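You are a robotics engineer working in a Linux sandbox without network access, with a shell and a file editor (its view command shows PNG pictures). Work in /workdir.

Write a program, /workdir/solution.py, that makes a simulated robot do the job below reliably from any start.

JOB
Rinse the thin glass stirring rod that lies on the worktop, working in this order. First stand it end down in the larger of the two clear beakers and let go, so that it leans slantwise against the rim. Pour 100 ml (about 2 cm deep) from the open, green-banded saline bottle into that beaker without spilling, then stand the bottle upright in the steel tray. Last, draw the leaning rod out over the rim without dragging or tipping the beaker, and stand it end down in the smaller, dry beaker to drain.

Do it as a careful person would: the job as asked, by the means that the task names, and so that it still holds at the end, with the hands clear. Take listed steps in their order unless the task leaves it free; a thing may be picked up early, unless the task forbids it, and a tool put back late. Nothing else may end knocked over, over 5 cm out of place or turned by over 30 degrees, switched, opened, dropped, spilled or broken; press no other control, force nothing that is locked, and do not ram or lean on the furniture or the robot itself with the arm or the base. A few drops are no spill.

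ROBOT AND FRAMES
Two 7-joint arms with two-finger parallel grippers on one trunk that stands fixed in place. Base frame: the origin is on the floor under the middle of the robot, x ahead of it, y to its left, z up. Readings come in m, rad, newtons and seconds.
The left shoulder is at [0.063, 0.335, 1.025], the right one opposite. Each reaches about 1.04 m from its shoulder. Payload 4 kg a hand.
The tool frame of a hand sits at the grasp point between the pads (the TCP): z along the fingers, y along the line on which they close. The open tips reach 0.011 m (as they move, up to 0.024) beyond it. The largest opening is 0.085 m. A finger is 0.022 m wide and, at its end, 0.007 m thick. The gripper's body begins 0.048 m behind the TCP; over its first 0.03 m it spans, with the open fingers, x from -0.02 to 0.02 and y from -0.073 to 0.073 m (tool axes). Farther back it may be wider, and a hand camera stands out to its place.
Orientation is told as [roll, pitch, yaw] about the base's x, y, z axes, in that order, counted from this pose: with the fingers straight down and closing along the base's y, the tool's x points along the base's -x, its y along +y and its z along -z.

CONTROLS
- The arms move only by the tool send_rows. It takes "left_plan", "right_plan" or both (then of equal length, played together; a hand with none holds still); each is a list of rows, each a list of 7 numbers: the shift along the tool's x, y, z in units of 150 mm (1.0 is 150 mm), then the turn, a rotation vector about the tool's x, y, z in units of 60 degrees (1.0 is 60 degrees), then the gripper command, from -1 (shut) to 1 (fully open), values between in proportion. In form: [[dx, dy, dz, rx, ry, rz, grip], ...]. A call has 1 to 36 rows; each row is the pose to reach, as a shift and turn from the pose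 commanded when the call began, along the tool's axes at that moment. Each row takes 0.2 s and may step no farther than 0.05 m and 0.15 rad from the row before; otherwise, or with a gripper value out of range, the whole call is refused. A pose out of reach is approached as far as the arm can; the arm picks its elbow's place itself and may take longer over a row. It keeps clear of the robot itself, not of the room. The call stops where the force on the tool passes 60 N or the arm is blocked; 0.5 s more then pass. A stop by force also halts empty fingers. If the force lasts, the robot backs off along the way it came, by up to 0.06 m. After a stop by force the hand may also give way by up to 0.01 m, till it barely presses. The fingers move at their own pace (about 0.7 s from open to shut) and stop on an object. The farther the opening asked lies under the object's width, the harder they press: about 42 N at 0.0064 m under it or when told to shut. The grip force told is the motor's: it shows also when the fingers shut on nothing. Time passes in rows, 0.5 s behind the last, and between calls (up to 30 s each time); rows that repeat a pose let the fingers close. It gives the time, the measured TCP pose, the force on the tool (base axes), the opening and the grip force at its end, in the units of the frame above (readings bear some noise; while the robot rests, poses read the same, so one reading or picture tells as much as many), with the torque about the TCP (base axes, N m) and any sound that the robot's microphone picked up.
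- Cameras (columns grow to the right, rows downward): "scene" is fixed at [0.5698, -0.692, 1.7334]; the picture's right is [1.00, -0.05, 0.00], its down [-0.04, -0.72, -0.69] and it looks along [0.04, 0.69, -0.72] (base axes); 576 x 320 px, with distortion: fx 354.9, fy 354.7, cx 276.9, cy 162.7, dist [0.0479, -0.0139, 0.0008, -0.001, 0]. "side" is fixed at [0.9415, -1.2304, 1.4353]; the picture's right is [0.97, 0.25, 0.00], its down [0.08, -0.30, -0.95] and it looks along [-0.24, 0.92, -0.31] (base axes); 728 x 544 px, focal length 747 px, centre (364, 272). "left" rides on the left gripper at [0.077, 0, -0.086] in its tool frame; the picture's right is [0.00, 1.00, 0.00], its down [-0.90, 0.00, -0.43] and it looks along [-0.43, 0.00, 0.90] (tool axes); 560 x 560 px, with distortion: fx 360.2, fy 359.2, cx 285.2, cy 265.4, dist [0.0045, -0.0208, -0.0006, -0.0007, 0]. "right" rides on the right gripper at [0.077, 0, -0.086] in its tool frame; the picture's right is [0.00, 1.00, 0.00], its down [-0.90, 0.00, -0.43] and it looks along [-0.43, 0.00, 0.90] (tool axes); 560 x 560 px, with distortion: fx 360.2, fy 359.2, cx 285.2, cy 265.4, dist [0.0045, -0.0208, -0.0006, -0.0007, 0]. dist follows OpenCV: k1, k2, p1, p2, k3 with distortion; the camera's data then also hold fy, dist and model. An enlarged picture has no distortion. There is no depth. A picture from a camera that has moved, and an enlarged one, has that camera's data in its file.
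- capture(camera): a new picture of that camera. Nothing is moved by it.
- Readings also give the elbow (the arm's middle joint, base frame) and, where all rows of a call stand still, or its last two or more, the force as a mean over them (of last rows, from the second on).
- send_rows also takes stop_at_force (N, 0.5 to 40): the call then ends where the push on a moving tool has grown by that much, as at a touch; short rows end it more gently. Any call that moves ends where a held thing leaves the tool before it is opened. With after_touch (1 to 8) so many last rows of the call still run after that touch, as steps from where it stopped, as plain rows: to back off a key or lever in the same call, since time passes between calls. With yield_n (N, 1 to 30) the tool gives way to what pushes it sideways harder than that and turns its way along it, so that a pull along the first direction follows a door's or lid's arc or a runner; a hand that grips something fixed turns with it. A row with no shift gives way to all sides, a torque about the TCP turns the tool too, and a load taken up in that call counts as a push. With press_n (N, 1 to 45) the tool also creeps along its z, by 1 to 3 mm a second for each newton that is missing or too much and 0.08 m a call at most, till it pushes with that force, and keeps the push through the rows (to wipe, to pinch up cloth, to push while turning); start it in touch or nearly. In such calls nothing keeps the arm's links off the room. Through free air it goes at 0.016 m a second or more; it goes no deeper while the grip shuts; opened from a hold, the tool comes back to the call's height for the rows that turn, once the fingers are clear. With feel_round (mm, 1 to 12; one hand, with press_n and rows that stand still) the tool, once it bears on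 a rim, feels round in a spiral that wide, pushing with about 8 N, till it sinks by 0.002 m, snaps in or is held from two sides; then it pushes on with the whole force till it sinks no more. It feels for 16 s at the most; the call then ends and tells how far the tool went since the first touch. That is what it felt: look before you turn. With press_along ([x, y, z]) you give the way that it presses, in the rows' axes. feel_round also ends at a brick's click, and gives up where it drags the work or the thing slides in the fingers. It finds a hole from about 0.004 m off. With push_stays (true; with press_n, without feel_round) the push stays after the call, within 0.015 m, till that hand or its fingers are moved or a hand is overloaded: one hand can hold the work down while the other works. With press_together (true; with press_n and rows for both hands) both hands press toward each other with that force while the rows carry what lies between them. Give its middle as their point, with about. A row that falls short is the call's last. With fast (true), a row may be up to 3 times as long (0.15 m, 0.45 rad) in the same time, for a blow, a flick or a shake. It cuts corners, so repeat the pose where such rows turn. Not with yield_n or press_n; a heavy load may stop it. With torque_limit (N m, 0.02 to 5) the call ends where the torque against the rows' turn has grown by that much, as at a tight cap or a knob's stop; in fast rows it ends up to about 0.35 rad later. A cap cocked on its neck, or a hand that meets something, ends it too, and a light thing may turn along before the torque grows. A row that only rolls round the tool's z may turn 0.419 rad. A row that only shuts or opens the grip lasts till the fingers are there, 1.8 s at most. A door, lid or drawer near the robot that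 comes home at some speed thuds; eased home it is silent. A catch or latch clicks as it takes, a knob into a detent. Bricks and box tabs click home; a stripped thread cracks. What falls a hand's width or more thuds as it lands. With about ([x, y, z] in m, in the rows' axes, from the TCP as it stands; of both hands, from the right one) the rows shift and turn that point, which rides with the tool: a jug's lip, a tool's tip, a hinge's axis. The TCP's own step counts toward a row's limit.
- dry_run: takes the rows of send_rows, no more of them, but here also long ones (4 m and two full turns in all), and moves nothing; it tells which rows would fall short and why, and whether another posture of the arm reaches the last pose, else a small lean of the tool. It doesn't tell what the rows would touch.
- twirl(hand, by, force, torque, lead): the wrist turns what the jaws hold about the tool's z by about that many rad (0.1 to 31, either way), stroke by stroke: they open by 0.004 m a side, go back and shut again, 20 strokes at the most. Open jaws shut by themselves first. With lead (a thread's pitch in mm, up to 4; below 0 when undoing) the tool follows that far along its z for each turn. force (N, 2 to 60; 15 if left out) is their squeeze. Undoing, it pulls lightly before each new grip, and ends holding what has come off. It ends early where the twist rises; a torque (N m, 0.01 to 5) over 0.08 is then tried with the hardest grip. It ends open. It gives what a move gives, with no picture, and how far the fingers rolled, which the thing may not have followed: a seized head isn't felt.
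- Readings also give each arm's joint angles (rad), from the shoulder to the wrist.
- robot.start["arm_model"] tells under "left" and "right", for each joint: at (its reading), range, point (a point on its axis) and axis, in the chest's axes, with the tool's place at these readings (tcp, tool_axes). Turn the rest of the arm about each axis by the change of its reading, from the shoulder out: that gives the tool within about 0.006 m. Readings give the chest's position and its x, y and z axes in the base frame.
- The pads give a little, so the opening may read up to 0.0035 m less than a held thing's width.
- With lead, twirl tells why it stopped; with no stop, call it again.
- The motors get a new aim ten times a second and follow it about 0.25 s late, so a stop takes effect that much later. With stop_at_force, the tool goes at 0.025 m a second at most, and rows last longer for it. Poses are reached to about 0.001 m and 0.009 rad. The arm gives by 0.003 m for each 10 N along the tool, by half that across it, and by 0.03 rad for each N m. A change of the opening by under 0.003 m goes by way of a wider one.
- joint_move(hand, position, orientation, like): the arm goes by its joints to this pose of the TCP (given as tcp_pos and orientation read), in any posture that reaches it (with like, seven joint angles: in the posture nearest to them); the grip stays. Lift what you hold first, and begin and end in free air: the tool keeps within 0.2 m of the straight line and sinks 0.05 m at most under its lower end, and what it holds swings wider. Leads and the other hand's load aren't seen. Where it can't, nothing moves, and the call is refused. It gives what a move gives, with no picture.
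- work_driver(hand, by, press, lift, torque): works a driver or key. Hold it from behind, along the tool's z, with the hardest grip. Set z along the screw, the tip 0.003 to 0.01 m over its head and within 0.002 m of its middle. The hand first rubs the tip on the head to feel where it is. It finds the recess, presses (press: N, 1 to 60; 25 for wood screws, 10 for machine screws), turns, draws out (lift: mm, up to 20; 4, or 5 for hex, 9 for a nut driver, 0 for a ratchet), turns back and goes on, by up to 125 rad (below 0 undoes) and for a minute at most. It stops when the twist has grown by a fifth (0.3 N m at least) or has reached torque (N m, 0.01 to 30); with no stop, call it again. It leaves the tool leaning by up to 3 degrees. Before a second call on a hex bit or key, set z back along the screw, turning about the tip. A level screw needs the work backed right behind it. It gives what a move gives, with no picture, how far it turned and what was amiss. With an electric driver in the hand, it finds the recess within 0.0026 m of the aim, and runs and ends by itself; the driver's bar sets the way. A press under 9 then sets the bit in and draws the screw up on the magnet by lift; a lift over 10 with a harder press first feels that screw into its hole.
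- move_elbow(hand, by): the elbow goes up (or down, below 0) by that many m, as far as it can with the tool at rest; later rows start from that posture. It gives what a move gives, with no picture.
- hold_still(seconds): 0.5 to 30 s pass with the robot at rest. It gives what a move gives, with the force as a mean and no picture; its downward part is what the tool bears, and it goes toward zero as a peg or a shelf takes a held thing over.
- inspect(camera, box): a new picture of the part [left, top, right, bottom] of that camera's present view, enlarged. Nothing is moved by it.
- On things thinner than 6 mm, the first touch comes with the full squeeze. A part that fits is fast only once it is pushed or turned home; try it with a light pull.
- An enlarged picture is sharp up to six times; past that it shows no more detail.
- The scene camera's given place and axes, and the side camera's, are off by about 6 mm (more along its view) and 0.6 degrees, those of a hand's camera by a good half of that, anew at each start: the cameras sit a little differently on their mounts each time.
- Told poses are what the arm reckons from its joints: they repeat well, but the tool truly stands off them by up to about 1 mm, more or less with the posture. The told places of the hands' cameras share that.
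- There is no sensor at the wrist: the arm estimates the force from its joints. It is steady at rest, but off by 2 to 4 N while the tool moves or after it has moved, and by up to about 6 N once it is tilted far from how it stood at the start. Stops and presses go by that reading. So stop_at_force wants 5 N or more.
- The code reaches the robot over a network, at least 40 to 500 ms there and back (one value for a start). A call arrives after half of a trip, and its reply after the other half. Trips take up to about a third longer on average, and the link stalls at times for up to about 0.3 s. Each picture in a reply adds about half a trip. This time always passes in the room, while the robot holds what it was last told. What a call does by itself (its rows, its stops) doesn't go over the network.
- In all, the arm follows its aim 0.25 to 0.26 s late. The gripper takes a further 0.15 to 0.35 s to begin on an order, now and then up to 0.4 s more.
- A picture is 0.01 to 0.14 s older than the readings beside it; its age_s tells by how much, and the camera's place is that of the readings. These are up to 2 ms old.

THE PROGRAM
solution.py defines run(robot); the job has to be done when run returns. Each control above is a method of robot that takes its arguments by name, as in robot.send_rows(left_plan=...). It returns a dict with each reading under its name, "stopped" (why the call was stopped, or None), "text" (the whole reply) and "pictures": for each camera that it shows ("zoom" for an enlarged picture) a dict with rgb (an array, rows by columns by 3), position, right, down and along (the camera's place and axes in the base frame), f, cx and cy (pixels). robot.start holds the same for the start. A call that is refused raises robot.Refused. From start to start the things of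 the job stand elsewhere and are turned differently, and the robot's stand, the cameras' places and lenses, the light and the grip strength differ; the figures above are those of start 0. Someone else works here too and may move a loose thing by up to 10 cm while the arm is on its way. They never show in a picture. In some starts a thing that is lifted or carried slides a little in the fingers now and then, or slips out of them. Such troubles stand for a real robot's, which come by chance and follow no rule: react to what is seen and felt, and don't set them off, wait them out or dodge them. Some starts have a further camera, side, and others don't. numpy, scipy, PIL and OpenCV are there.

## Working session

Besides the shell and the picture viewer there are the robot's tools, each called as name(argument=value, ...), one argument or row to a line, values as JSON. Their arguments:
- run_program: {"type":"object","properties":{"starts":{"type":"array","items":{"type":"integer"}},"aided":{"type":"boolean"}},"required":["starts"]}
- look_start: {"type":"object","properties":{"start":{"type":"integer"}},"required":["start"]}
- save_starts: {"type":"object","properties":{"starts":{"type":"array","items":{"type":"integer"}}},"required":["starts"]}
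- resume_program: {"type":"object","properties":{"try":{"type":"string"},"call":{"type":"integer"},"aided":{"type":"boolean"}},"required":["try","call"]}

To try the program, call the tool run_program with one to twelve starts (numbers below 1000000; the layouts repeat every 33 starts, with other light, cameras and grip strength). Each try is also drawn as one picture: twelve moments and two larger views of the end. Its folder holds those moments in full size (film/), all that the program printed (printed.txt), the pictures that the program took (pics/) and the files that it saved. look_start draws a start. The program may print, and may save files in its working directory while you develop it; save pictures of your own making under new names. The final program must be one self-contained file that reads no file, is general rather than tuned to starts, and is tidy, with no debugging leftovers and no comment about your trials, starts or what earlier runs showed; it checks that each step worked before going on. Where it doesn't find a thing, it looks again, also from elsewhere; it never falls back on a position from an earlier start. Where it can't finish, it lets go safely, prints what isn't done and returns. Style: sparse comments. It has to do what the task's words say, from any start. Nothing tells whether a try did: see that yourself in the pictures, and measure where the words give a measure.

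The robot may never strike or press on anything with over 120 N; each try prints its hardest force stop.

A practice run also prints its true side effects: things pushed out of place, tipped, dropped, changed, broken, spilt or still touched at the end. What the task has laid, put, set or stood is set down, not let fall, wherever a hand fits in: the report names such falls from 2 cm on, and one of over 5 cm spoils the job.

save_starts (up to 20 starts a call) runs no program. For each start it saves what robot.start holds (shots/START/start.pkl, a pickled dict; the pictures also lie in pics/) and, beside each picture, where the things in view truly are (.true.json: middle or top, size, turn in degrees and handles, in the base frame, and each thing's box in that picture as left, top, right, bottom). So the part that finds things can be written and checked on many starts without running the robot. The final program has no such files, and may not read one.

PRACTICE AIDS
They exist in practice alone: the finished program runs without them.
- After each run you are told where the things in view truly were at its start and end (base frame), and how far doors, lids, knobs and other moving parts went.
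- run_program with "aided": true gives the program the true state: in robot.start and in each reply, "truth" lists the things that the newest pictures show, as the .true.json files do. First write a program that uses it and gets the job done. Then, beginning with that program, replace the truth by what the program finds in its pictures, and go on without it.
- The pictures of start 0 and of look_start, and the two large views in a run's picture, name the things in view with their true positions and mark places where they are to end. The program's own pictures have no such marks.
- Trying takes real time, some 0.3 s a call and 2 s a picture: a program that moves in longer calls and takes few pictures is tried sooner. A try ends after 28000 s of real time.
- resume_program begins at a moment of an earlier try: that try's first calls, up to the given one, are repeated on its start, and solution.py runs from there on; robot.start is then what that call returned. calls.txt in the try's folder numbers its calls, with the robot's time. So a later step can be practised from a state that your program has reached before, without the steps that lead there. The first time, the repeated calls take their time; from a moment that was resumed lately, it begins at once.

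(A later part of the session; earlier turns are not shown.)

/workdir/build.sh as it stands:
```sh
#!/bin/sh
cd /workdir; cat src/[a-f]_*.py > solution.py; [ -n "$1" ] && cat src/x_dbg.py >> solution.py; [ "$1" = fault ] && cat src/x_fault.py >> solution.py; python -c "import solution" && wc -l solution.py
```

run_program(
  starts=[369,368,382,364,371],
  aided=true,
)

```text
start 369: the program ran to its end; ended at 342 s after 180 calls; force stops 0; side effects: none; picture: runs/023_start369/film.png
truly, at the start (base frame, m): glass stirring rod middle [0.65, -0.13, 0.873], turned 180.0 degrees; waste beaker middle [0.696, 0.07, 0.927], turned 86.0 degrees; saline bottle middle [0.556, 0.148, 0.941], turned -16.0 degrees; spare steel tray top [0.735, -0.221, 0.873], turned -90.0 degrees; lab beaker middle [0.839, 0.167, 0.917], turned -19.0 degrees
truly, at the end (base frame, m): glass stirring rod middle [0.853, 0.145, 0.96], turned 3.0 degrees; waste beaker middle [0.696, 0.071, 0.927], turned 85.0 degrees; saline bottle middle [0.738, -0.215, 0.945], turned 36.0 degrees; spare steel tray top [0.735, -0.221, 0.873], turned -90.0 degrees; lab beaker middle [0.839, 0.167, 0.917], turned -19.0 degrees; water dispenser pump middle [0.787, 0.31, 1.075], slid to -0.0 (shut 0.0, open 0.024); water dispenser bottle middle [0.8, 0.31, 0.958], turned 180.0 degrees; measuring cylinder middle [1.02, 0.2, 0.995], turned 180.0 degrees; bottle cap middle [0.92, 0.13, 0.878], turned 180.0 degrees; funnel middle [1.0, 0.0, 0.932], turned 180.0 degrees
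truly, parts that move: water dispenser pump slides from 0 (shut) to 24 (open) mm: -0 at the start, -0 to -0 on the way, -0 at the end; right checking bench door turns from 0 (shut) to 108 (open) degrees: 0 at the start, 0 to 0 on the way, 0 at the end; dial turns from 0 (shut) to 355 (open) degrees: 0 at the start, 0 to 0 on the way, 0 at the end; top side chest drawer slides from 0 (shut) to 445 (open) mm: 0 at the start, 0 to 0 on the way, 0 at the end
HARNESS tray
Could not lean the rod in the large beaker: the rod is not in the hand
In the beaker: 58 ml
In the beaker: 90 ml
In the beaker: 101 ml
Done

start 368: the program ran to its end; ended at 342 s after 168 calls; force stops 0; side effects: none; picture: runs/023_start368/film.png
truly, at the start (base frame, m): glass stirring rod middle [0.65, -0.18, 0.873], turned 180.0 degrees; waste beaker middle [0.603, 0.018, 0.927], turned -1.0 degrees; saline bottle middle [0.617, 0.313, 0.941], turned 36.0 degrees; spare steel tray top [0.753, -0.296, 0.873], turned -86.0 degrees; lab beaker middle [0.836, 0.106, 0.917], turned -16.0 degrees
truly, at the end (base frame, m): glass stirring rod middle [0.85, 0.084, 0.96], turned -72.0 degrees; waste beaker middle [0.603, 0.018, 0.927], turned -1.0 degrees; saline bottle middle [0.755, -0.293, 0.945], turned 38.0 degrees; spare steel tray top [0.753, -0.296, 0.873], turned -86.0 degrees; lab beaker middle [0.836, 0.106, 0.917], turned -16.0 degrees; water dispenser pump middle [0.787, 0.26, 1.075], slid to -0.0 (shut 0.0, open 0.024); water dispenser bottle middle [0.8, 0.26, 0.958], turned 180.0 degrees; bottle cap middle [0.92, 0.08, 0.878], turned 180.0 degrees; measuring cylinder middle [1.02, 0.15, 0.995], turned 180.0 degrees; funnel middle [1.0, -0.05,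 0.932], turned 180.0 degrees
truly, parts that move: water dispenser pump slides from 0 (shut) to 24 (open) mm: -0 at the start, -0 to -0 on the way, -0 at the end; right checking bench door turns from 0 (shut) to 108 (open) degrees: 0 at the start, 0 to 0 on the way, 0 at the end; dial turns from 0 (shut) to 355 (open) degrees: 0 at the start, 0 to 0 on the way, 0 at the end; top side chest drawer slides from 0 (shut) to 445 (open) mm: 0 at the start, 0 to 0 on the way, 0 at the end
HARNESS tray
Could not lean the rod in the large beaker: the rod is not in the hand
In the beaker: 53 ml
In the beaker: 95 ml
Done

start 382: the program ran to its end; ended at 353 s after 181 calls; force stops 0; side effects: none; picture: runs/023_start382/film.png
truly, at the start (base frame, m): glass stirring rod middle [0.65, -0.13, 0.873], turned 180.0 degrees; waste beaker middle [0.748, 0.044, 0.927], turned 164.0 degrees; saline bottle middle [0.558, 0.357, 0.941], turned -164.0 degrees; spare steel tray top [0.778, -0.192, 0.873], turned 178.0 degrees; lab beaker middle [0.792, 0.163, 0.917], turned -146.0 degrees
truly, at the end (base frame, m): glass stirring rod middle [0.809, 0.146, 0.96], turned 4.0 degrees; waste beaker middle [0.748, 0.044, 0.927], turned 164.0 degrees; saline bottle middle [0.775, -0.191, 0.945], turned -164.0 degrees; spare steel tray top [0.778, -0.192, 0.873], turned 178.0 degrees; lab beaker middle [0.792, 0.163, 0.917], turned -146.0 degrees; water dispenser pump middle [0.787, 0.31, 1.075], slid to -0.0 (shut 0.0, open 0.024); water dispenser bottle middle [0.8, 0.31, 0.958], turned 180.0 degrees; bottle cap middle [0.92, 0.13, 0.878], turned 180.0 degrees; measuring cylinder middle [1.02, 0.2, 0.995], turned 180.0 degrees; funnel middle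 [1.0, 0.0, 0.932], turned 180.0 degrees; spare steel tray middle [0.778, -0.192, 0.879], turned 178.0 degrees
truly, parts that move: water dispenser pump slides from 0 (shut) to 24 (open) mm: -0 at the start, -0 to -0 on the way, -0 at the end; right checking bench door turns from 0 (shut) to 108 (open) degrees: 0 at the start, 0 to 0 on the way, 0 at the end; dial turns from 0 (shut) to 355 (open) degrees: 0 at the start, 0 to 0 on the way, 0 at the end
HARNESS tray
Could not lean the rod in the large beaker: the rod is not in the hand
In the beaker: 61 ml
In the beaker: 83 ml
In the beaker: 98 ml
Done

start 364: the program ran to its end; ended at 336 s after 186 calls; force stops 0; side effects: none; picture: runs/023_start364/film.png
truly, at the start (base frame, m): glass stirring rod middle [0.65, -0.13, 0.873], turned 180.0 degrees; waste beaker middle [0.663, 0.051, 0.927], turned 155.0 degrees; saline bottle middle [0.73, 0.182, 0.941], turned 17.0 degrees; spare steel tray top [0.85, -0.172, 0.873], turned -90.0 degrees; lab beaker middle [0.822, 0.17, 0.917], turned 180.0 degrees
truly, at the end (base frame, m): glass stirring rod middle [0.833, 0.148, 0.959], turned -24.0 degrees; waste beaker middle [0.663, 0.051, 0.927], turned 155.0 degrees; saline bottle middle [0.851, -0.169, 0.945], turned 5.0 degrees; spare steel tray top [0.85, -0.172, 0.873], turned -90.0 degrees; lab beaker middle [0.822, 0.17, 0.917], turned 180.0 degrees; water dispenser pump middle [0.787, 0.31, 1.075], slid to -0.0 (shut 0.0, open 0.024); water dispenser bottle middle [0.8, 0.31, 0.958], turned 180.0 degrees; bottle cap middle [0.92, 0.13, 0.878], turned 180.0 degrees; measuring cylinder middle [1.02, 0.2, 0.995], turned 180.0 degrees; funnel middle [1.0, 0.0, 0.932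], turned 180.0 degrees; spare steel tray middle [0.85, -0.172, 0.879], turned -90.0 degrees
truly, parts that move: water dispenser pump slides from 0 (shut) to 24 (open) mm: -0 at the start, -0 to -0 on the way, -0 at the end; right checking bench door turns from 0 (shut) to 108 (open) degrees: 0 at the start, 0 to 0 on the way, 0 at the end
HARNESS inset
In the beaker: 59 ml
In the beaker: 90 ml
In the beaker: 91 ml
In the beaker: 99 ml
Done

start 371: the program ran to its end; ended at 320 s after 157 calls; force stops 0; side effects: none; picture: runs/023_start371/film.png
truly, at the start (base frame, m): glass stirring rod middle [0.65, -0.13, 0.873], turned 180.0 degrees; waste beaker middle [0.651, 0.059, 0.927], turned -3.0 degrees; saline bottle middle [0.623, 0.16, 0.941], turned -130.0 degrees; spare steel tray top [0.85, -0.172, 0.873], turned -90.0 degrees; lab beaker middle [0.819, 0.083, 0.917], turned 102.0 degrees
truly, at the end (base frame, m): glass stirring rod middle [0.825, 0.109, 0.959], turned 87.0 degrees; waste beaker middle [0.651, 0.059, 0.927], turned -3.0 degrees; saline bottle middle [0.848, -0.173, 0.945], turned -80.0 degrees; spare steel tray top [0.85, -0.172, 0.873], turned -90.0 degrees; lab beaker middle [0.819, 0.083, 0.917], turned 102.0 degrees; water dispenser pump middle [0.787, 0.31, 1.075], slid to -0.0 (shut 0.0, open 0.024); water dispenser bottle middle [0.8, 0.31, 0.958], turned 180.0 degrees; bottle cap middle [0.92, 0.13, 0.878], turned 180.0 degrees; measuring cylinder middle [1.02, 0.2, 0.995], turned 180.0 degrees; funnel middle [1.0, 0.0, 0.932], turned 180.0 degrees; spare steel tray middle [0.85, -0.172, 0.879], turned -90.0 degrees
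truly, parts that move: water dispenser pump slides from 0 (shut) to 24 (open) mm: -0 at the start, -0 to -0 on the way, -0 at the end; right checking bench door turns from 0 (shut) to 108 (open) degrees: 0 at the start, 0 to 0 on the way, 0 at the end
HARNESS lean
In the beaker: 60 ml
In the beaker: 89 ml
In the beaker: 96 ml
Done
```

```bash
cd /workdir && for d in runs/023_*; do echo $d; grep -E 'fit_held_rod' $d/trace.txt | head -1 | cut -c1-70; grep -B30 'PRINT Could' $d/trace.txt | grep 'TRUTH glass' | tail -1 | cut -c1-100; grep -A12 'PRINT Could' $d/trace.txt | grep 'TRUTH glass' | tail -1 | cut -c1-100; done; ./build.sh; awk 'length > 120 {print FNR": "length}' solution.py; grep -n -i -E 'open\(|pickle|truth|debug|harness|trial |start [0-9]' solution.py; cp solution.py final_candidate.py
```

```text
runs/023_start364
      fit_held_rod [-0.161 -0.     0.023  0.039  0.     0.023] -> (arr
runs/023_start368
      fit_held_rod [-0.158  0.001 -0.039  0.03   0.001  0.03 ] -> (arr
   TRUTH glass stirring rod [ 0.729 -0.366  0.887] yaw -146.0 tilt 84 [0.873, 0.901] in tool [0.073 
runs/023_start369
      fit_held_rod [-0.171  0.001  0.015  0.029 -0.     0.015] -> (arr
   TRUTH glass stirring rod [ 0.711 -0.291  0.887] yaw -147.0 tilt 84 [0.873, 0.902] in tool [0.075 
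runs/023_start371
      fit_held_rod [ 0.162  0.    -0.032 -0.026  0.     0.036] -> (arr
runs/023_start382
      fit_held_rod [-0.171 -0.001  0.024  0.029 -0.     0.025] -> (arr
   TRUTH glass stirring rod [ 0.726 -0.262  0.89 ] yaw 132.0 tilt 100 [0.869, 0.911] in tool [-0.07 
1497 solution.py
```

run_program(
  starts=[20022,20023,20024,20025,20026,20027,20028,20029,20030,20031,20032],
)

```text
start 20022: the program ran to its end; ended at 294 s after 155 calls; force stops 0; side effects: none; picture: runs/024_start20022/film.png
truly, at the start (base frame, m): glass stirring rod middle [0.7, -0.23, 0.873], turned 180.0 degrees; waste beaker middle [0.769, -0.118, 0.927], turned -174.0 degrees; saline bottle middle [0.647, 0.001, 0.941], turned 102.0 degrees; spare steel tray top [0.9, -0.272, 0.873], turned -90.0 degrees; lab beaker middle [0.869, 0.028, 0.917], turned -21.0 degrees
truly, at the end (base frame, m): glass stirring rod middle [0.864, 0.004, 0.96], turned -47.0 degrees; waste beaker middle [0.769, -0.118, 0.927], turned -175.0 degrees; saline bottle middle [0.899, -0.272, 0.945], turned 135.0 degrees; spare steel tray top [0.9, -0.272, 0.873], turned -90.0 degrees; lab beaker middle [0.869, 0.028, 0.917], turned -21.0 degrees; water dispenser pump middle [0.837, 0.21, 1.075], slid to -0.0 (shut 0.0, open 0.024); water dispenser bottle middle [0.85, 0.21, 0.958], turned 180.0 degrees; bottle cap middle [0.97, 0.03, 0.878], turned 180.0 degrees; measuring cylinder middle [1.07, 0.1, 0.995], turned 180.0 degrees; funnel middle [1.05, -0.1, 0.932], turned 180.0 degrees; spare steel tray middle [0.9, -0.272, 0.879], turned -90.0 degrees
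truly, parts that move: water dispenser pump slides from 0 (shut) to 24 (open) mm: -0 at the start, -0 to -0 on the way, -0 at the end; right checking bench door turns from 0 (shut) to 108 (open) degrees: 0 at the start, 0 to 0 on the way, 0 at the end
In the beaker: 60 ml
In the beaker: 67 ml
In the beaker: 96 ml
Done

start 20023: the program ran to its end; ended at 307 s after 155 calls; force stops 0; side effects: none; picture: runs/024_start20023/film.png
truly, at the start (base frame, m): glass stirring rod middle [0.65, -0.13, 0.873], turned 180.0 degrees; waste beaker middle [0.745, 0.036, 0.927], turned -129.0 degrees; saline bottle middle [0.582, 0.192, 0.941], turned 149.0 degrees; spare steel tray top [0.765, -0.211, 0.873], turned 68.0 degrees; lab beaker middle [0.804, 0.197, 0.917], turned -29.0 degrees
truly, at the end (base frame, m): glass stirring rod middle [0.801, 0.172, 0.96], turned -5.0 degrees; waste beaker middle [0.745, 0.036, 0.927], turned -129.0 degrees; saline bottle middle [0.766, -0.212, 0.945], turned 125.0 degrees; spare steel tray top [0.765, -0.211, 0.873], turned 68.0 degrees; lab beaker middle [0.804, 0.197, 0.917], turned -29.0 degrees; water dispenser pump middle [0.787, 0.31, 1.075], slid to -0.0 (shut 0.0, open 0.024); water dispenser bottle middle [0.8, 0.31, 0.958], turned 180.0 degrees; bottle cap middle [0.92, 0.13, 0.878], turned 180.0 degrees; measuring cylinder middle [1.02, 0.2, 0.995], turned 180.0 degrees; funnel middle [1.0, 0.0, 0.932], turned 180.0 degrees
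truly, parts that move: water dispenser pump slides from 0 (shut) to 24 (open) mm: -0 at the start, -0 to -0 on the way, -0 at the end; right checking bench door turns from 0 (shut) to 108 (open) degrees: 0 at the start, 0 to 0 on the way, 0 at the end
In the beaker: 57 ml
In the beaker: 86 ml
In the beaker: 100 ml
Done

start 20024: the program ran to its end; ended at 295 s after 156 calls; force stops 0; side effects: none; picture: runs/024_start20024/film.png
truly, at the start (base frame, m): glass stirring rod middle [0.65, -0.13, 0.873], turned 180.0 degrees; waste beaker middle [0.588, 0.117, 0.927], turned 15.0 degrees; saline bottle middle [0.64, 0.227, 0.941], turned -46.0 degrees; spare steel tray top [0.85, -0.172, 0.873], turned -90.0 degrees; lab beaker middle [0.815, 0.181, 0.917], turned -25.0 degrees
truly, at the end (base frame, m): glass stirring rod middle [0.832, 0.159, 0.959], turned -1.0 degrees; waste beaker middle [0.588, 0.117, 0.927], turned 15.0 degrees; saline bottle middle [0.853, -0.13, 0.945], turned -15.0 degrees; spare steel tray top [0.85, -0.172, 0.873], turned -90.0 degrees; lab beaker middle [0.815, 0.181, 0.917], turned -25.0 degrees; water dispenser pump middle [0.787, 0.31, 1.075], slid to -0.0 (shut 0.0, open 0.024); water dispenser bottle middle [0.8, 0.31, 0.958], turned 180.0 degrees; measuring cylinder middle [1.02, 0.2, 0.995], turned -180.0 degrees; bottle cap middle [0.92, 0.13, 0.878], turned -180.0 degrees; funnel middle [1.0, 0.0, 0.932], turned 180.0 degrees
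truly, parts that move: water dispenser pump slides from 0 (shut) to 24 (open) mm: -0 at the start, -0 to -0 on the way, -0 at the end; right checking bench door turns from 0 (shut) to 108 (open) degrees: 0 at the start, 0 to 0 on the way, 0 at the end
In the beaker: 55 ml
In the beaker: 91 ml
In the beaker: 97 ml
Done

start 20025: the program ran to its end; ended at 346 s after 167 calls; force stops 0; side effects: none; picture: runs/024_start20025/film.png
truly, at the start (base frame, m): glass stirring rod middle [0.65, -0.18, 0.873], turned 180.0 degrees; waste beaker middle [0.674, -0.005, 0.927], turned 139.0 degrees; saline bottle middle [0.677, 0.233, 0.941], turned 128.0 degrees; spare steel tray top [0.85, -0.222, 0.873], turned -90.0 degrees; lab beaker middle [0.79, 0.122, 0.917], turned 174.0 degrees
truly, at the end (base frame, m): glass stirring rod middle [0.793, 0.098, 0.96], turned -31.0 degrees; waste beaker middle [0.674, -0.005, 0.927], turned 139.0 degrees; saline bottle middle [0.852, -0.22, 0.945], turned 125.0 degrees; spare steel tray top [0.85, -0.222, 0.873], turned -90.0 degrees; lab beaker middle [0.79, 0.122, 0.917], turned 174.0 degrees; water dispenser pump middle [0.787, 0.26, 1.075], slid to -0.0 (shut 0.0, open 0.024); water dispenser bottle middle [0.8, 0.26, 0.958], turned 180.0 degrees; bottle cap middle [0.92, 0.08, 0.878], turned 180.0 degrees; measuring cylinder middle [1.02, 0.15, 0.995], turned 180.0 degrees; funnel middle [1.0, -0.05, 0.932], turned 180.0 degrees; spare steel tray middle [0.85, -0.222, 0.879], turned -90.0 degrees
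truly, parts that move: water dispenser pump slides from 0 (shut) to 24 (open) mm: -0 at the start, -0 to -0 on the way, -0 at the end; right checking bench door turns from 0 (shut) to 108 (open) degrees: 0 at the start, 0 to 0 on the way, 0 at the end
In the beaker: 58 ml
In the beaker: 90 ml
In the beaker: 93 ml
In the beaker: 101 ml
Done

start 20026: the program ran to its end; ended at 385 s after 190 calls; force stops 0; side effects: none; picture: runs/024_start20026/film.png
truly, at the start (base frame, m): glass stirring rod middle [0.65, -0.23, 0.873], turned 180.0 degrees; waste beaker middle [0.594, -0.041, 0.927], turned 94.0 degrees; saline bottle middle [0.653, 0.283, 0.941], turned -176.0 degrees; spare steel tray top [0.787, -0.292, 0.873], turned 103.0 degrees; lab beaker middle [0.793, 0.088, 0.917], turned 100.0 degrees
truly, at the end (base frame, m): glass stirring rod middle [0.782, 0.067, 0.96], turned -42.0 degrees; waste beaker middle [0.594, -0.041, 0.927], turned 94.0 degrees; saline bottle middle [0.79, -0.294, 0.945], turned 136.0 degrees; spare steel tray top [0.787, -0.292, 0.873], turned 103.0 degrees; lab beaker middle [0.793, 0.088, 0.917], turned 100.0 degrees; water dispenser pump middle [0.787, 0.21, 1.075], slid to -0.0 (shut 0.0, open 0.024); water dispenser bottle middle [0.8, 0.21, 0.958], turned 180.0 degrees; bottle cap middle [0.92, 0.03, 0.878], turned 180.0 degrees; measuring cylinder middle [1.02, 0.1, 0.995], turned 180.0 degrees; funnel middle [1.0, -0.1, 0.932], turned 180.0 degrees
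truly, parts that move: water dispenser pump slides from 0 (shut) to 24 (open) mm: -0 at the start, -0 to -0 on the way, -0 at the end; right checking bench door turns from 0 (shut) to 108 (open) degrees: 0 at the start, 0 to 0 on the way, 0 at the end
In the beaker: 67 ml
In the beaker: 89 ml
In the beaker: 96 ml
Could not stand the bottle in the tray: the tray was not seen
Done

start 20027: the program ran to its end; ended at 422 s after 196 calls; force stops 0; side effects: none; picture: runs/024_start20027/film.png
truly, at the start (base frame, m): glass stirring rod middle [0.65, -0.23, 0.873], turned 180.0 degrees; waste beaker middle [0.746, -0.085, 0.927], turned 174.0 degrees; saline bottle middle [0.641, -0.026, 0.941], turned 124.0 degrees; spare steel tray top [0.81, -0.25, 0.873], turned -88.0 degrees; lab beaker middle [0.803, 0.025, 0.917], turned 17.0 degrees
truly, at the end (base frame, m): glass stirring rod middle [0.817, 0.005, 0.96], turned 13.0 degrees; waste beaker middle [0.746, -0.084, 0.927], turned 174.0 degrees; saline bottle middle [0.787, -0.255, 0.948], turned 141.0 degrees; spare steel tray top [0.808, -0.25, 0.873], turned -88.0 degrees; lab beaker middle [0.803, 0.025, 0.917], turned 17.0 degrees; water dispenser pump middle [0.787, 0.21, 1.075], slid to -0.0 (shut 0.0, open 0.024); water dispenser bottle middle [0.8, 0.21, 0.958], turned 180.0 degrees; bottle cap middle [0.92, 0.03, 0.878], turned 180.0 degrees; measuring cylinder middle [1.02, 0.1, 0.995], turned 180.0 degrees; funnel middle [1.0, -0.1, 0.932], turned 180.0 degrees; spare steel tray middle [0.808, -0.25, 0.879], turned -88.0 degrees
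truly, parts that move: water dispenser pump slides from 0 (shut) to 24 (open) mm: -0 at the start, -0 to -0 on the way, -0 at the end; right checking bench door turns from 0 (shut) to 108 (open) degrees: 0 at the start, 0 to 0 on the way, 0 at the end
Could not lean the rod in the large beaker: the right arm stopped: stopped in row 13 (right hand): the held thing left the tool; the commanded pose is now the measured one
In the beaker: 11 ml
In the beaker: 73 ml
In the beaker: 87 ml
In the beaker: 107 ml
Done

start 20028: the program ran to its end; ended at 288 s after 155 calls; force stops 0; side effects: none; picture: runs/024_start20028/film.png
truly, at the start (base frame, m): glass stirring rod middle [0.65, -0.18, 0.873], turned 180.0 degrees; waste beaker middle [0.728, -0.042, 0.927], turned -133.0 degrees; saline bottle middle [0.696, 0.1, 0.941], turned -168.0 degrees; spare steel tray top [0.85, -0.222, 0.873], turned -90.0 degrees; lab beaker middle [0.8, 0.075, 0.917], turned -10.0 degrees
truly, at the end (base frame, m): glass stirring rod middle [0.812, 0.052, 0.959], turned -12.0 degrees; waste beaker middle [0.728, -0.042, 0.927], turned -133.0 degrees; saline bottle middle [0.847, -0.218, 0.945], turned -157.0 degrees; spare steel tray top [0.85, -0.222, 0.873], turned -90.0 degrees; lab beaker middle [0.8, 0.075, 0.917], turned -10.0 degrees; water dispenser pump middle [0.787, 0.26, 1.075], slid to -0.0 (shut 0.0, open 0.024); water dispenser bottle middle [0.8, 0.26, 0.958], turned 180.0 degrees; bottle cap middle [0.92, 0.08, 0.878], turned 180.0 degrees; measuring cylinder middle [1.02, 0.15, 0.995], turned 180.0 degrees; funnel middle [1.0, -0.05, 0.932], turned 180.0 degrees; spare steel tray middle [0.85, -0.222, 0.879], turned -90.0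 degrees
truly, parts that move: water dispenser pump slides from 0 (shut) to 24 (open) mm: -0 at the start, -0 to -0 on the way, -0 at the end; right checking bench door turns from 0 (shut) to 108 (open) degrees: 0 at the start, 0 to 0 on the way, 0 at the end
In the beaker: 54 ml
In the beaker: 88 ml
In the beaker: 99 ml
Done

start 20029: the program ran to its end; ended at 439 s after 223 calls; force stops 0; side effects: none; picture: runs/024_start20029/film.png
truly, at the start (base frame, m): glass stirring rod middle [0.65, -0.23, 0.873], turned 180.0 degrees; waste beaker middle [0.772, -0.08, 0.927], turned 180.0 degrees; saline bottle middle [0.642, 0.13, 0.941], turned -96.0 degrees; spare steel tray top [0.85, -0.272, 0.873], turned -90.0 degrees; lab beaker middle [0.819, 0.032, 0.917], turned -75.0 degrees
truly, at the end (base frame, m): glass stirring rod middle [0.823, 0.055, 0.959], turned 65.0 degrees; waste beaker middle [0.772, -0.08, 0.927], turned 180.0 degrees; saline bottle middle [0.856, -0.267, 0.945], turned -75.0 degrees; spare steel tray top [0.85, -0.272, 0.873], turned -90.0 degrees; lab beaker middle [0.819, 0.032, 0.917], turned -75.0 degrees; water dispenser pump middle [0.787, 0.21, 1.075], slid to -0.0 (shut 0.0, open 0.024); water dispenser bottle middle [0.8, 0.21, 0.958], turned 180.0 degrees; measuring cylinder middle [1.02, 0.1, 0.995], turned 180.0 degrees; bottle cap middle [0.92, 0.03, 0.878], turned 180.0 degrees; funnel middle [1.0, -0.1, 0.932], turned 180.0 degrees
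truly, parts that move: water dispenser pump slides from 0 (shut) to 24 (open) mm: -0 at the start, -0 to -0 on the way, -0 at the end; right checking bench door turns from 0 (shut) to 108 (open) degrees: 0 at the start, 0 to 0 on the way, 0 at the end
Could not pour the saline: the bottle slid in the fingers
Could not pour the saline: the bottle slid in the fingers
In the beaker: 49 ml
In the beaker: 91 ml
In the beaker: 92 ml
In the beaker: 93 ml
In the beaker: 94 ml
Done

start 20030: the program ran to its end; ended at 378 s after 166 calls; force stops 0; side effects: none; picture: runs/024_start20030/film.png
truly, at the start (base frame, m): glass stirring rod middle [0.65, -0.18, 0.873], turned 180.0 degrees; waste beaker middle [0.743, -0.021, 0.927], turned -137.0 degrees; saline bottle middle [0.709, 0.112, 0.941], turned -164.0 degrees; spare steel tray top [0.821, -0.207, 0.873], turned -175.0 degrees; lab beaker middle [0.836, 0.142, 0.917], turned -18.0 degrees
truly, at the end (base frame, m): glass stirring rod middle [0.857, 0.126, 0.959], turned 16.0 degrees; waste beaker middle [0.743, -0.021, 0.927], turned -137.0 degrees; saline bottle middle [0.819, -0.207, 0.945], turned -155.0 degrees; spare steel tray top [0.821, -0.207, 0.873], turned -175.0 degrees; lab beaker middle [0.836, 0.142, 0.917], turned -18.0 degrees; water dispenser pump middle [0.787, 0.26, 1.075], slid to -0.0 (shut 0.0, open 0.024); water dispenser bottle middle [0.8, 0.26, 0.958], turned 180.0 degrees; measuring cylinder middle [1.02, 0.15, 0.995], turned 180.0 degrees; bottle cap middle [0.92, 0.08, 0.878], turned 180.0 degrees; funnel middle [1.0, -0.05, 0.932], turned 180.0 degrees; spare steel tray middle [0.821, -0.207, 0.879], turned -175.0 degrees
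truly, parts that move: water dispenser pump slides from 0 (shut) to 24 (open) mm: -0 at the start, -0 to -0 on the way, -0 at the end; right checking bench door turns from 0 (shut) to 108 (open) degrees: 0 at the start, 0 to 0 on the way, 0 at the end
In the beaker: 64 ml
In the beaker: 69 ml
In the beaker: 87 ml
In the beaker: 95 ml
Done

start 20031: the program ran to its end; ended at 333 s after 155 calls; force stops 0; side effects: none; picture: runs/024_start20031/film.png
truly, at the start (base frame, m): glass stirring rod middle [0.7, -0.18, 0.873], turned 180.0 degrees; waste beaker middle [0.769, 0.0, 0.927], turned -178.0 degrees; saline bottle middle [0.888, -0.064, 0.941], turned -154.0 degrees; spare steel tray top [0.9, -0.222, 0.873], turned -90.0 degrees; lab beaker middle [0.962, 0.148, 0.917], turned 2.0 degrees
truly, at the end (base frame, m): glass stirring rod middle [0.968, 0.123, 0.959], turned -8.0 degrees; waste beaker middle [0.769, 0.0, 0.927], turned -178.0 degrees; saline bottle middle [0.9, -0.222, 0.945], turned -173.0 degrees; spare steel tray top [0.9, -0.222, 0.873], turned -90.0 degrees; lab beaker middle [0.962, 0.148, 0.917], turned 2.0 degrees; water dispenser pump middle [0.837, 0.26, 1.075], slid to -0.0 (shut 0.0, open 0.024); measuring cylinder middle [1.07, 0.15, 0.995], turned 180.0 degrees; water dispenser bottle middle [0.85, 0.26, 0.958], turned 180.0 degrees; bottle cap middle [0.97, 0.08, 0.878], turned 180.0 degrees; funnel middle [1.05, -0.05, 0.932], turned 180.0 degrees
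truly, parts that move: water dispenser pump slides from 0 (shut) to 24 (open) mm: -0 at the start, -0 to -0 on the way, -0 at the end; right checking bench door turns from 0 (shut) to 108 (open) degrees: 0 at the start, 0 to 0 on the way, 0 at the end; dial turns from 0 (shut) to 355 (open) degrees: 0 at the start, 0 to 0 on the way, 0 at the end
In the beaker: 57 ml
In the beaker: 90 ml
In the beaker: 102 ml
Done

start 20032: the program ran to its end; ended at 312 s after 154 calls; force stops 0; side effects: none; picture: runs/024_start20032/film.png
truly, at the start (base frame, m): glass stirring rod middle [0.65, -0.13, 0.873], turned 180.0 degrees; waste beaker middle [0.663, 0.051, 0.927], turned 155.0 degrees; saline bottle middle [0.73, 0.182, 0.941], turned 17.0 degrees; spare steel tray top [0.85, -0.172, 0.873], turned -90.0 degrees; lab beaker middle [0.822, 0.17, 0.917], turned 180.0 degrees
truly, at the end (base frame, m): glass stirring rod middle [0.833, 0.148, 0.959], turned -16.0 degrees; waste beaker middle [0.663, 0.051, 0.927], turned 155.0 degrees; saline bottle middle [0.845, -0.168, 0.945], turned 16.0 degrees; spare steel tray top [0.85, -0.172, 0.873], turned -90.0 degrees; lab beaker middle [0.822, 0.17, 0.917], turned 180.0 degrees; water dispenser pump middle [0.787, 0.31, 1.075], slid to -0.0 (shut 0.0, open 0.024); water dispenser bottle middle [0.8, 0.31, 0.958], turned 180.0 degrees; bottle cap middle [0.92, 0.13, 0.878], turned 180.0 degrees; measuring cylinder middle [1.02, 0.2, 0.995], turned 180.0 degrees; funnel middle [1.0, 0.0, 0.932], turned 180.0 degrees; spare steel tray middle [0.85, -0.172, 0.879], turned -90.0 degrees
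truly, parts that move: water dispenser pump slides from 0 (shut) to 24 (open) mm: -0 at the start, -0 to -0 on the way, -0 at the end; right checking bench door turns from 0 (shut) to 108 (open) degrees: 0 at the start, 0 to 0 on the way, 0 at the end
In the beaker: 63 ml
In the beaker: 91 ml
In the beaker: 101 ml
Done
```

```bash
cd /workdir && ls runs | tail -15 && ls runs/024_*20027* runs/024_*20027*/film runs/024_*20027*/pics && cat runs/024_*20027*/printed.txt
```

```text
023_start368
023_start369
023_start371
023_start382
024_start20022
024_start20023
024_start20024
024_start20025
024_start20026
024_start20027
024_start20028
024_start20029
024_start20030
024_start20031
024_start20032
runs/024_start20027:
calls.txt
film
film.png
pics
printed.txt
solution.py

runs/024_start20027/film:
00_0s.png
01_26s.png
02_55s.png
03_86s.png
04_113s.png
05_145s.png
06_178s.png
07_220s.png
08_264s.png
09_314s.png
10_371s.png
11_422s.png

runs/024_start20027/pics:
000_left.json
000_left.png
000_right.json
000_right.png
000_scene.json
000_scene.png
000_side.json
000_side.png
003_left.json
003_left.png
006_left.json
006_left.png
008_left.json
008_left.png
011_left.json
011_left.png
014_right.json
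014_right.png
017_right.json
017_right.png
019_right.json
019_right.png
020_zoom.json
020_zoom.png
022_zoom.json
022_zoom.png
023_zoom.json
023_zoom.png
027_right.json
027_right.png
028_zoom.json
028_zoom.png
029_zoom.json
029_zoom.png
032_right.json
032_right.png
033_zoom.json
033_zoom.png
034_zoom.json
034_zoom.png
042_right.json
042_right.png
043_zoom.json
043_zoom.png
044_zoom.json
044_zoom.png
051_right.json
051_right.png
052_left.json
052_left.png
053_zoom.json
053_zoom.png
057_right.json
057_right.png
058_zoom.json
058_zoom.png
059_zoom.json
059_zoom.png
062_right.json
062_right.png
063_zoom.json
063_zoom.png
064_zoom.json
064_zoom.png
071_right.json
071_right.png
072_zoom.json
072_zoom.png
073_zoom.json
073_zoom.png
076_right.json
076_right.png
077_zoom.json
077_zoom.png
078_zoom.json
078_zoom.png
079_right.json
079_right.png
080_zoom.json
080_zoom.png
081_zoom.json
081_zoom.png
087_right.json
087_right.png
088_zoom.json
088_zoom.png
089_zoom.json
089_zoom.png
095_right.json
095_right.png
096_zoom.json
096_zoom.png
097_zoom.json
097_zoom.png
099_right.json
099_right.png
100_zoom.json
100_zoom.png
101_zoom.json
101_zoom.png
106_right.json
106_right.png
107_right.json
107_right.png
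108_zoom.json
108_zoom.png
109_zoom.json
109_zoom.png
112_right.json
112_right.png
113_right.json
113_right.png
114_zoom.json
114_zoom.png
115_zoom.json
115_zoom.png
118_right.json
118_right.png
119_zoom.json
119_zoom.png
120_zoom.json
120_zoom.png
121_right.json
121_right.png
128_right.json
128_right.png
129_zoom.json
129_zoom.png
130_zoom.json
130_zoom.png
131_right.json
131_right.png
132_zoom.json
132_zoom.png
133_zoom.json
133_zoom.png
134_right.json
134_right.png
142_right.json
142_right.png
143_zoom.json
143_zoom.png
144_zoom.json
144_zoom.png
145_right.json
145_right.png
146_zoom.json
146_zoom.png
147_zoom.json
147_zoom.png
148_right.json
148_right.png
155_right.json
155_right.png
156_zoom.json
156_zoom.png
157_zoom.json
157_zoom.png
158_right.json
158_right.png
159_zoom.json
159_zoom.png
160_zoom.json
160_zoom.png
161_right.json
161_right.png
169_right.json
169_right.png
170_zoom.json
170_zoom.png
171_zoom.json
171_zoom.png
173_right.json
173_right.png
174_zoom.json
174_zoom.png
175_zoom.json
175_zoom.png
178_right.json
178_right.png
179_right.json
179_right.png
180_zoom.json
180_zoom.png
181_zoom.json
181_zoom.png
183_right.json
183_right.png
184_right.json
184_right.png
185_zoom.json
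185_zoom.png
186_zoom.json
186_zoom.png
193_right.json
193_right.png
194_zoom.json
194_zoom.png
195_zoom.json
195_zoom.png
199_right.json
199_right.png
200_zoom.json
200_zoom.png
201_zoom.json
201_zoom.png
203_right.json
203_right.png
204_zoom.json
204_zoom.png
205_zoom.json
205_zoom.png
210_right.json
210_right.png
211_zoom.json
211_zoom.png
212_zoom.json
212_zoom.png
214_right.json
214_right.png
215_zoom.json
215_zoom.png
216_zoom.json
216_zoom.png
217_right.json
217_right.png
218_zoom.json
218_zoom.png
219_zoom.json
219_zoom.png
225_right.json
225_right.png
226_zoom.json
226_zoom.png
227_zoom.json
227_zoom.png
Could not lean the rod in the large beaker: the right arm stopped: stopped in row 13 (right hand): the held thing left the tool; the commanded pose is now the measured one
In the beaker: 11 ml
In the beaker: 73 ml
In the beaker: 87 ml
In the beaker: 107 ml
Done
```

```bash
cd /workdir && cat src/f_job.py
```

```text
# ---------------------------------------------------------------- the job

def kept_ml(tilt):
    """What the bottle can hold at this tilt."""
    z = np.arange(0.002, BOTTLE_HEIGHT, 0.0005)
    radius = np.interp(z, *BOTTLE_PROFILE) - 0.001
    u = np.clip((radius[-1] - (BOTTLE_HEIGHT - z) / np.tan(np.radians(tilt))) / radius, -1, 1)
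    return (radius ** 2 * (np.arccos(u) - u * np.sqrt(1 - u ** 2))).sum() * 0.0005 * 1e6


def tilt_keeping(ml):
    tilts = np.arange(92, 60, -1.0)
    return np.interp(ml, [kept_ml(tilt) for tilt in tilts], tilts)


class Job(Bench):
    def __init__(self, robot):
        super().__init__(robot)
        self.load = self.held = self.way_back = None
        self.rod_place, self.missed = "worktop", set()
        self.poured, self.steepest = 0.0, None

    def planner(self, arm=None):
        arm = arm or self.worker
        other = self.watcher if arm is self.worker else self.worker
        eyes = [np.multiply(PERCH[0], [1, other.side, 1])] + [self.lenses[c].pose[:3, 3] for c in self.fixed_cameras]
        return Planner(arm, self.things, self.table, eyes, other.as_obstacles() if arm is self.worker else [])

    def check_scene(self, needed):
        """Bring all places up to date; the needed thing has to be seen."""
        def check(views):
            seen = {name for name in TITLES if name not in ("rod", self.load) and self.follow(views, name)}
            if self.load != "rod" and (needed == "rod" or self.rod_place in BEAKERS):
                place = self.spot_rod(views, [self.rod_place] if self.rod_place else ["worktop", *BEAKERS])
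                if place:
                    self.rod_place = place
                    seen.add("rod")
            return needed in seen

        if needed != "rod":
            points = around(place_of(self.things[needed]) + 0.09 * UP, [0.14, 0.14, 0.09])
        elif self.rod_place:
            points = around(rod_ends(self.things["rod"]), [0.11, 0.11, 0.02])
        else:
            points = around(np.r_[AREA_MIDDLE, self.table], [*AREA_REACH, 0.1])
        self.look(points, check, f"the {TITLES[needed]} was not seen")

    def largest_change(self, before):
        def marks(name, thing):
            if name == "rod":
                return np.sort(rod_ends(thing), 0)
            return place_of(thing) / (2 if name == "tray" else 1)
        return max(norm(marks(name, before[name]) - marks(name, self.things[name])).max() for name in TITLES)

    def choose_arm(self, make_plan):
        """Where the worker has no good plan and the watcher has a better one, they swap."""
        plan = make_plan(self.planner())
        if plan is None or plan.cost > 9:
            other = make_plan(self.planner(self.watcher))
            if other and (plan is None or other.cost + 2 < plan.cost):
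                self.perch(self.worker)
                self.worker, self.watcher, plan = self.watcher, self.worker, other
        return plan

    def approach(self, name, opening, make_plan):
        """Bring the open hand before the thing, planning anew if things are moved meanwhile."""
        for attempt in range(5):
            plan = self.choose_arm(make_plan)
            if plan is None:
                raise Trouble(f"there is no clear way to the {TITLES[name]}")
            arm, before = self.worker, dict(self.things)
            entry, look = plan.path[:2]
            arm.swing(entry, plan.first)
            arm.opening = opening
            for way in ([entry], [look]) if attempt < 2 else ([entry, look],):
                arm.move(*way)
                self.check_scene(name)
                if self.largest_change(before) > 0.015:
                    arm.move(entry)
                    break
            else:
                return plan
        raise Trouble(f"the {TITLES[name]} does not stay in place")

    def gripping(self):
        width = 2 * (ROD_RADIUS if self.load == "rod" else BOTTLE_RADIUS)
        return 0.92 * width - 0.0025 < self.worker.width < width + 0.004

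    def check_grip(self):
        if not self.gripping():
            raise Trouble(f"the {TITLES[self.load]} is not in the hand")

    def take_up(self, name, pose, plan):
        """Grip the thing that is at this pose and lift it as planned."""
        arm = self.worker
        grasp, lifted = arm.pose @ np.linalg.inv(plan.path[2]) @ plan.path[2:]
        self.load, self.held, self.weights[name] = name, np.linalg.inv(grasp) @ pose, 0
        self.way_back = np.array([lifted, grasp]), self.held
        arm.grip(0 if name == "rod" else 2 * BOTTLE_RADIUS - 0.012)
        self.check_grip()
        arm.move(lifted, step=0.012)
        self.check_grip()

    def fetch_rod(self, target, lean_costs):
        source = self.rod_place if self.rod_place in BEAKERS else None
        plan = self.approach("rod", 0.035 if source else 0.024, lambda p: p.fetch_rod(source, target, lean_costs))
        arm = self.worker
        grasp = realignment(plan.path[2] @ plan.info, rod_ends(self.things["rod"])) @ plan.path[2]
        if source:
            arm.move(backed(grasp, 0.05), grasp, step=0.012)
        else:
            arm.move(shifted(grasp, 0.03 * UP), shifted(grasp, 0.006 * UP), step=0.015)
            if arm.lower_to_touch(0.012):
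                arm.move(shifted(arm.pose, 0.0015 * UP))
        self.take_up("rod", grasp @ plan.info, plan)

    def fetch_bottle(self, to_pour):
        plan = self.approach("bottle", FULL_OPENING, lambda p: p.fetch_bottle(to_pour))
        offset = self.things["bottle"] - (plan.path[2] @ plan.info)[:3, 3]
        look, grasp = (shifted(pose, offset) for pose in plan.path[1:3])
        self.worker.move(look, grasp, step=0.015)
        self.take_up("bottle", grasp @ plan.info, plan)
        self.check_load()
        if norm(difference(plan.info, self.held)[0]) > 0.016:
            raise PoorGrip("the bottle slid in the fingers")

    def check_load(self):
        """See how the held thing now sits in the fingers."""
        self.check_grip()
        tool = self.worker.pose
        if self.load == "rod":
            held = self.look(around(rod_ends(tool @ self.held), 0.05),
                             lambda views: fit_held_rod(views, tool, self.held), "the rod was not seen in the hand")
        else:
            held = fit_held_bottle(self.take(self.worker.name), tool, self.held)
            if held is None:
                raise Trouble("the bottle was not seen in the hand")
        self.held = held

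    def carry(self, make_options):
        arm, planner = self.worker, self.planner()
        plan = planner.carry(arm.pose, arm.joints, self.load, self.held, make_options(planner))
        if plan is None:
            raise PoorGrip(f"there is no clear way for the {TITLES[self.load]}")
        arm.move(*plan.path[1:5])
        return plan.path[4:], plan.info

    def unless_hidden(self, check, *arguments):
        """What is missed twice at the same point of the job is taken to be hidden by the hand."""
        try:
            check(*arguments)
        except Unseen as unseen:
            if str(unseen) not in self.missed:
                self.missed.add(str(unseen))
                raise

    def carry_to(self, target, make_options):
        """Carry the load to the start of the best option; gives its path, corrected by a last look."""
        self.check_scene(target)
        for _ in range(4):
            before, held = dict(self.things), self.held
            path, info = self.carry(make_options)
            self.unless_hidden(self.check_load)
            self.unless_hidden(self.check_scene, target)
            slip = held @ np.linalg.inv(self.held)
            if max(self.largest_change(before), norm(slip[:3, 3]), 0.1 * norm(turn_vector(slip[:3, :3]))) < 0.012:
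                path = frame(np.eye(3), place_of(self.things[target]) - place_of(before[target])) @ path @ slip
                self.worker.move(path[0], step=0.015)
                return path, info
        raise Trouble(f"the {TITLES[target]} does not stay in place")

    def let_go(self, opening, away):
        self.worker.grip(opening)
        self.load = None
        self.worker.move(away, step=0.015)

    def stand_rod(self, name, lean_costs):
        if self.load != "rod":
            if self.rod_place == name:
                return
            self.fetch_rod(name, lean_costs)
        (_, release, away, high), _ = self.carry_to(name, lambda p: p.rod_stands(name, self.held, lean_costs))
        self.worker.move(release, step=0.012)
        self.rod_place, self.things["rod"] = name, release @ self.held
        self.let_go(0.035, away)
        self.check_scene("rod")
        self.worker.move(high)

    def lean_rod(self):
        self.stand_rod("large", self.planner().lean_costs())

    def drain_rod(self):
        self.stand_rod("small", {azimuth: 1.5 * max(heading(azimuth)[0], 0) for azimuth in range(0, 360, 20)})

    def enough_poured(self):
        """Read the level, but not through the bottle, whose own liquid would mislead."""
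        foot = self.things["large"]

        def check(views):
            if self.load:
                tool, bottle, liquid = self.worker.pose[None], bottle_balls(self.held), foot + 0.02 * UP
                views = [v for v in views if clearance(tool, bottle, [capsule(liquid, v.pose[:3, 3], 0.01)]) > 0]
            return self.volume(views) if views else None

        self.poured = self.look(around(foot + 0.06 * UP, [0.045, 0.045, 0.06]), check, "the level was not seen")
        print(f"In the beaker: {self.poured:.0f} ml")
        return self.poured > 0.93 * DOSE_ML

    def next_tilt(self):
        """First no more than the dose even from a full bottle, then most of what is missing."""
        if self.steepest is None:
            return tilt_keeping(BOTTLE_ML - DOSE_ML)
        return tilt_keeping(kept_ml(self.steepest) - 0.8 * (DOSE_ML - self.poured))

    def pour(self):
        if self.steepest and self.enough_poured():
            return
        if self.load != "bottle":
            self.fetch_bottle(to_pour=True)
        arm = self.worker
        (ready, half, poised, _), direction = self.carry_to("large", lambda p: p.pours(self.held))
        foot = self.things["large"]

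        def tilted(tilt):
            return pouring_bottle(foot, *direction, tilt) @ np.linalg.inv(self.held)

        arm.move(half, poised, angle=0.06)
        try:
            tipped = None
            for _ in range(6):
                self.unless_hidden(self.check_scene, "large")
                if norm(self.things["large"] - foot) > 0.008:
                    raise Trouble("the large beaker has moved")
                self.check_load()
                if tipped is not None:
                    self.steepest = angle_between((tipped @ self.held)[:3, 2], UP)
                self.steepest = self.next_tilt()
                tipped = tilted(self.steepest)
                arm.move(*map(tilted, np.linspace(60, self.steepest, 4)), step=0.005, angle=0.012)
                arm.wait(5)
                arm.move(tilted(60), angle=0.05)
                arm.wait(3)
                if self.enough_poured():
                    return
            raise Trouble("the bottle gives too little")
        finally:
            if self.gripping():
                arm.move(tilted(60), half, ready)

    def in_tray(self):
        return beyond_tray(self.things["tray"], self.things["bottle"]) < -BOTTLE_RADIUS

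    def park_bottle(self):
        if self.load != "bottle":
            if self.in_tray():
                return
            self.fetch_bottle(to_pour=False)
        arm = self.worker
        (hover, standing, away, high), _ = self.carry_to("tray", lambda p: p.bottle_stands(self.held))
        arm.move(shifted(standing, 0.022 * UP), step=0.01)
        if not arm.lower_to_touch(0.035) or arm.pose[2, 3] > standing[2, 3] + 0.009:
            arm.move(hover, step=0.01)
            raise Trouble("the bottle did not meet the tray's floor")
        self.things["bottle"] = np.r_[(arm.pose @ self.held)[:2, 3], self.table + TRAY_FLOOR]
        self.let_go(FULL_OPENING, away)
        self.check_scene("bottle")
        arm.move(high)
        if not self.in_tray():
            raise Trouble("the bottle stands beside the tray")

    def withdraw(self):
        arm = self.worker
        self.load = None
        arm.grip(min(arm.opening + 0.037, FULL_OPENING))
        if arm.pose[2, 3] < self.table + TRAVEL_HEIGHT - 0.01:
            away = backed(arm.pose, 0.06)
            arm.move(away, self.planner().high(away))

    def put_back(self):
        """Lower the held thing to where it came from, or else to what is straight below."""
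        arm, (path, held) = self.worker, self.way_back
        try:
            (_, rest), _ = self.carry(lambda p: p.returns(self.load, path, held @ np.linalg.inv(self.held)))
        except PoorGrip:
            rest = None
        if self.load == "rod" and rest is not None:
            arm.move(shifted(rest, 0.003 * UP), step=0.01)
        else:
            arm.lower_to_touch(arm.pose[2, 3] - self.table)

    def recover(self, name, troubles):
        """After a mishap, clear the view, or let go and find the thing again."""
        arm = self.worker
        arm.wait(1)
        if self.load and self.gripping():
            if not isinstance(troubles[-1], PoorGrip):
                self.carry(lambda p: p.asides(arm.pose, self.watched))
                return
            self.put_back()
        if name == "rod":
            self.rod_place = None
        elif self.load:
            self.things["bottle"] = np.r_[arm.pose[:2, 3], self.table]
        self.withdraw()
        arm.swing(self.station_pose(arm, STATIONS[len(troubles) % len(STATIONS)]))
        self.check_scene(name)

    def give_up(self):
        if self.load and self.gripping():
            self.put_back()
        self.withdraw()


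def run(robot):
    job = Job(robot)
    steps = [("find the things", job.survey, None),
             ("lean the rod in the large beaker", job.lean_rod, "rod"),
             ("pour the saline", job.pour, "bottle"),
             ("stand the bottle in the tray", job.park_bottle, "bottle"),
             ("stand the rod in the small beaker", job.drain_rod, "rod")]
    for done, (title, step, handled) in enumerate(steps):
        troubles = []
        while len(troubles) < 6:
            try:
                if troubles and handled:
                    job.recover(handled, troubles)
                step()
                break
            except Trouble as trouble:
                print(f"Could not {title}: {trouble}")
                troubles.append(trouble)
        else:
            if handled:
                with suppress(Trouble):
                    job.give_up()
            print("Not done: " + "; ".join(title for title, _, _ in steps[done:]))
            return
    print("Done")
```

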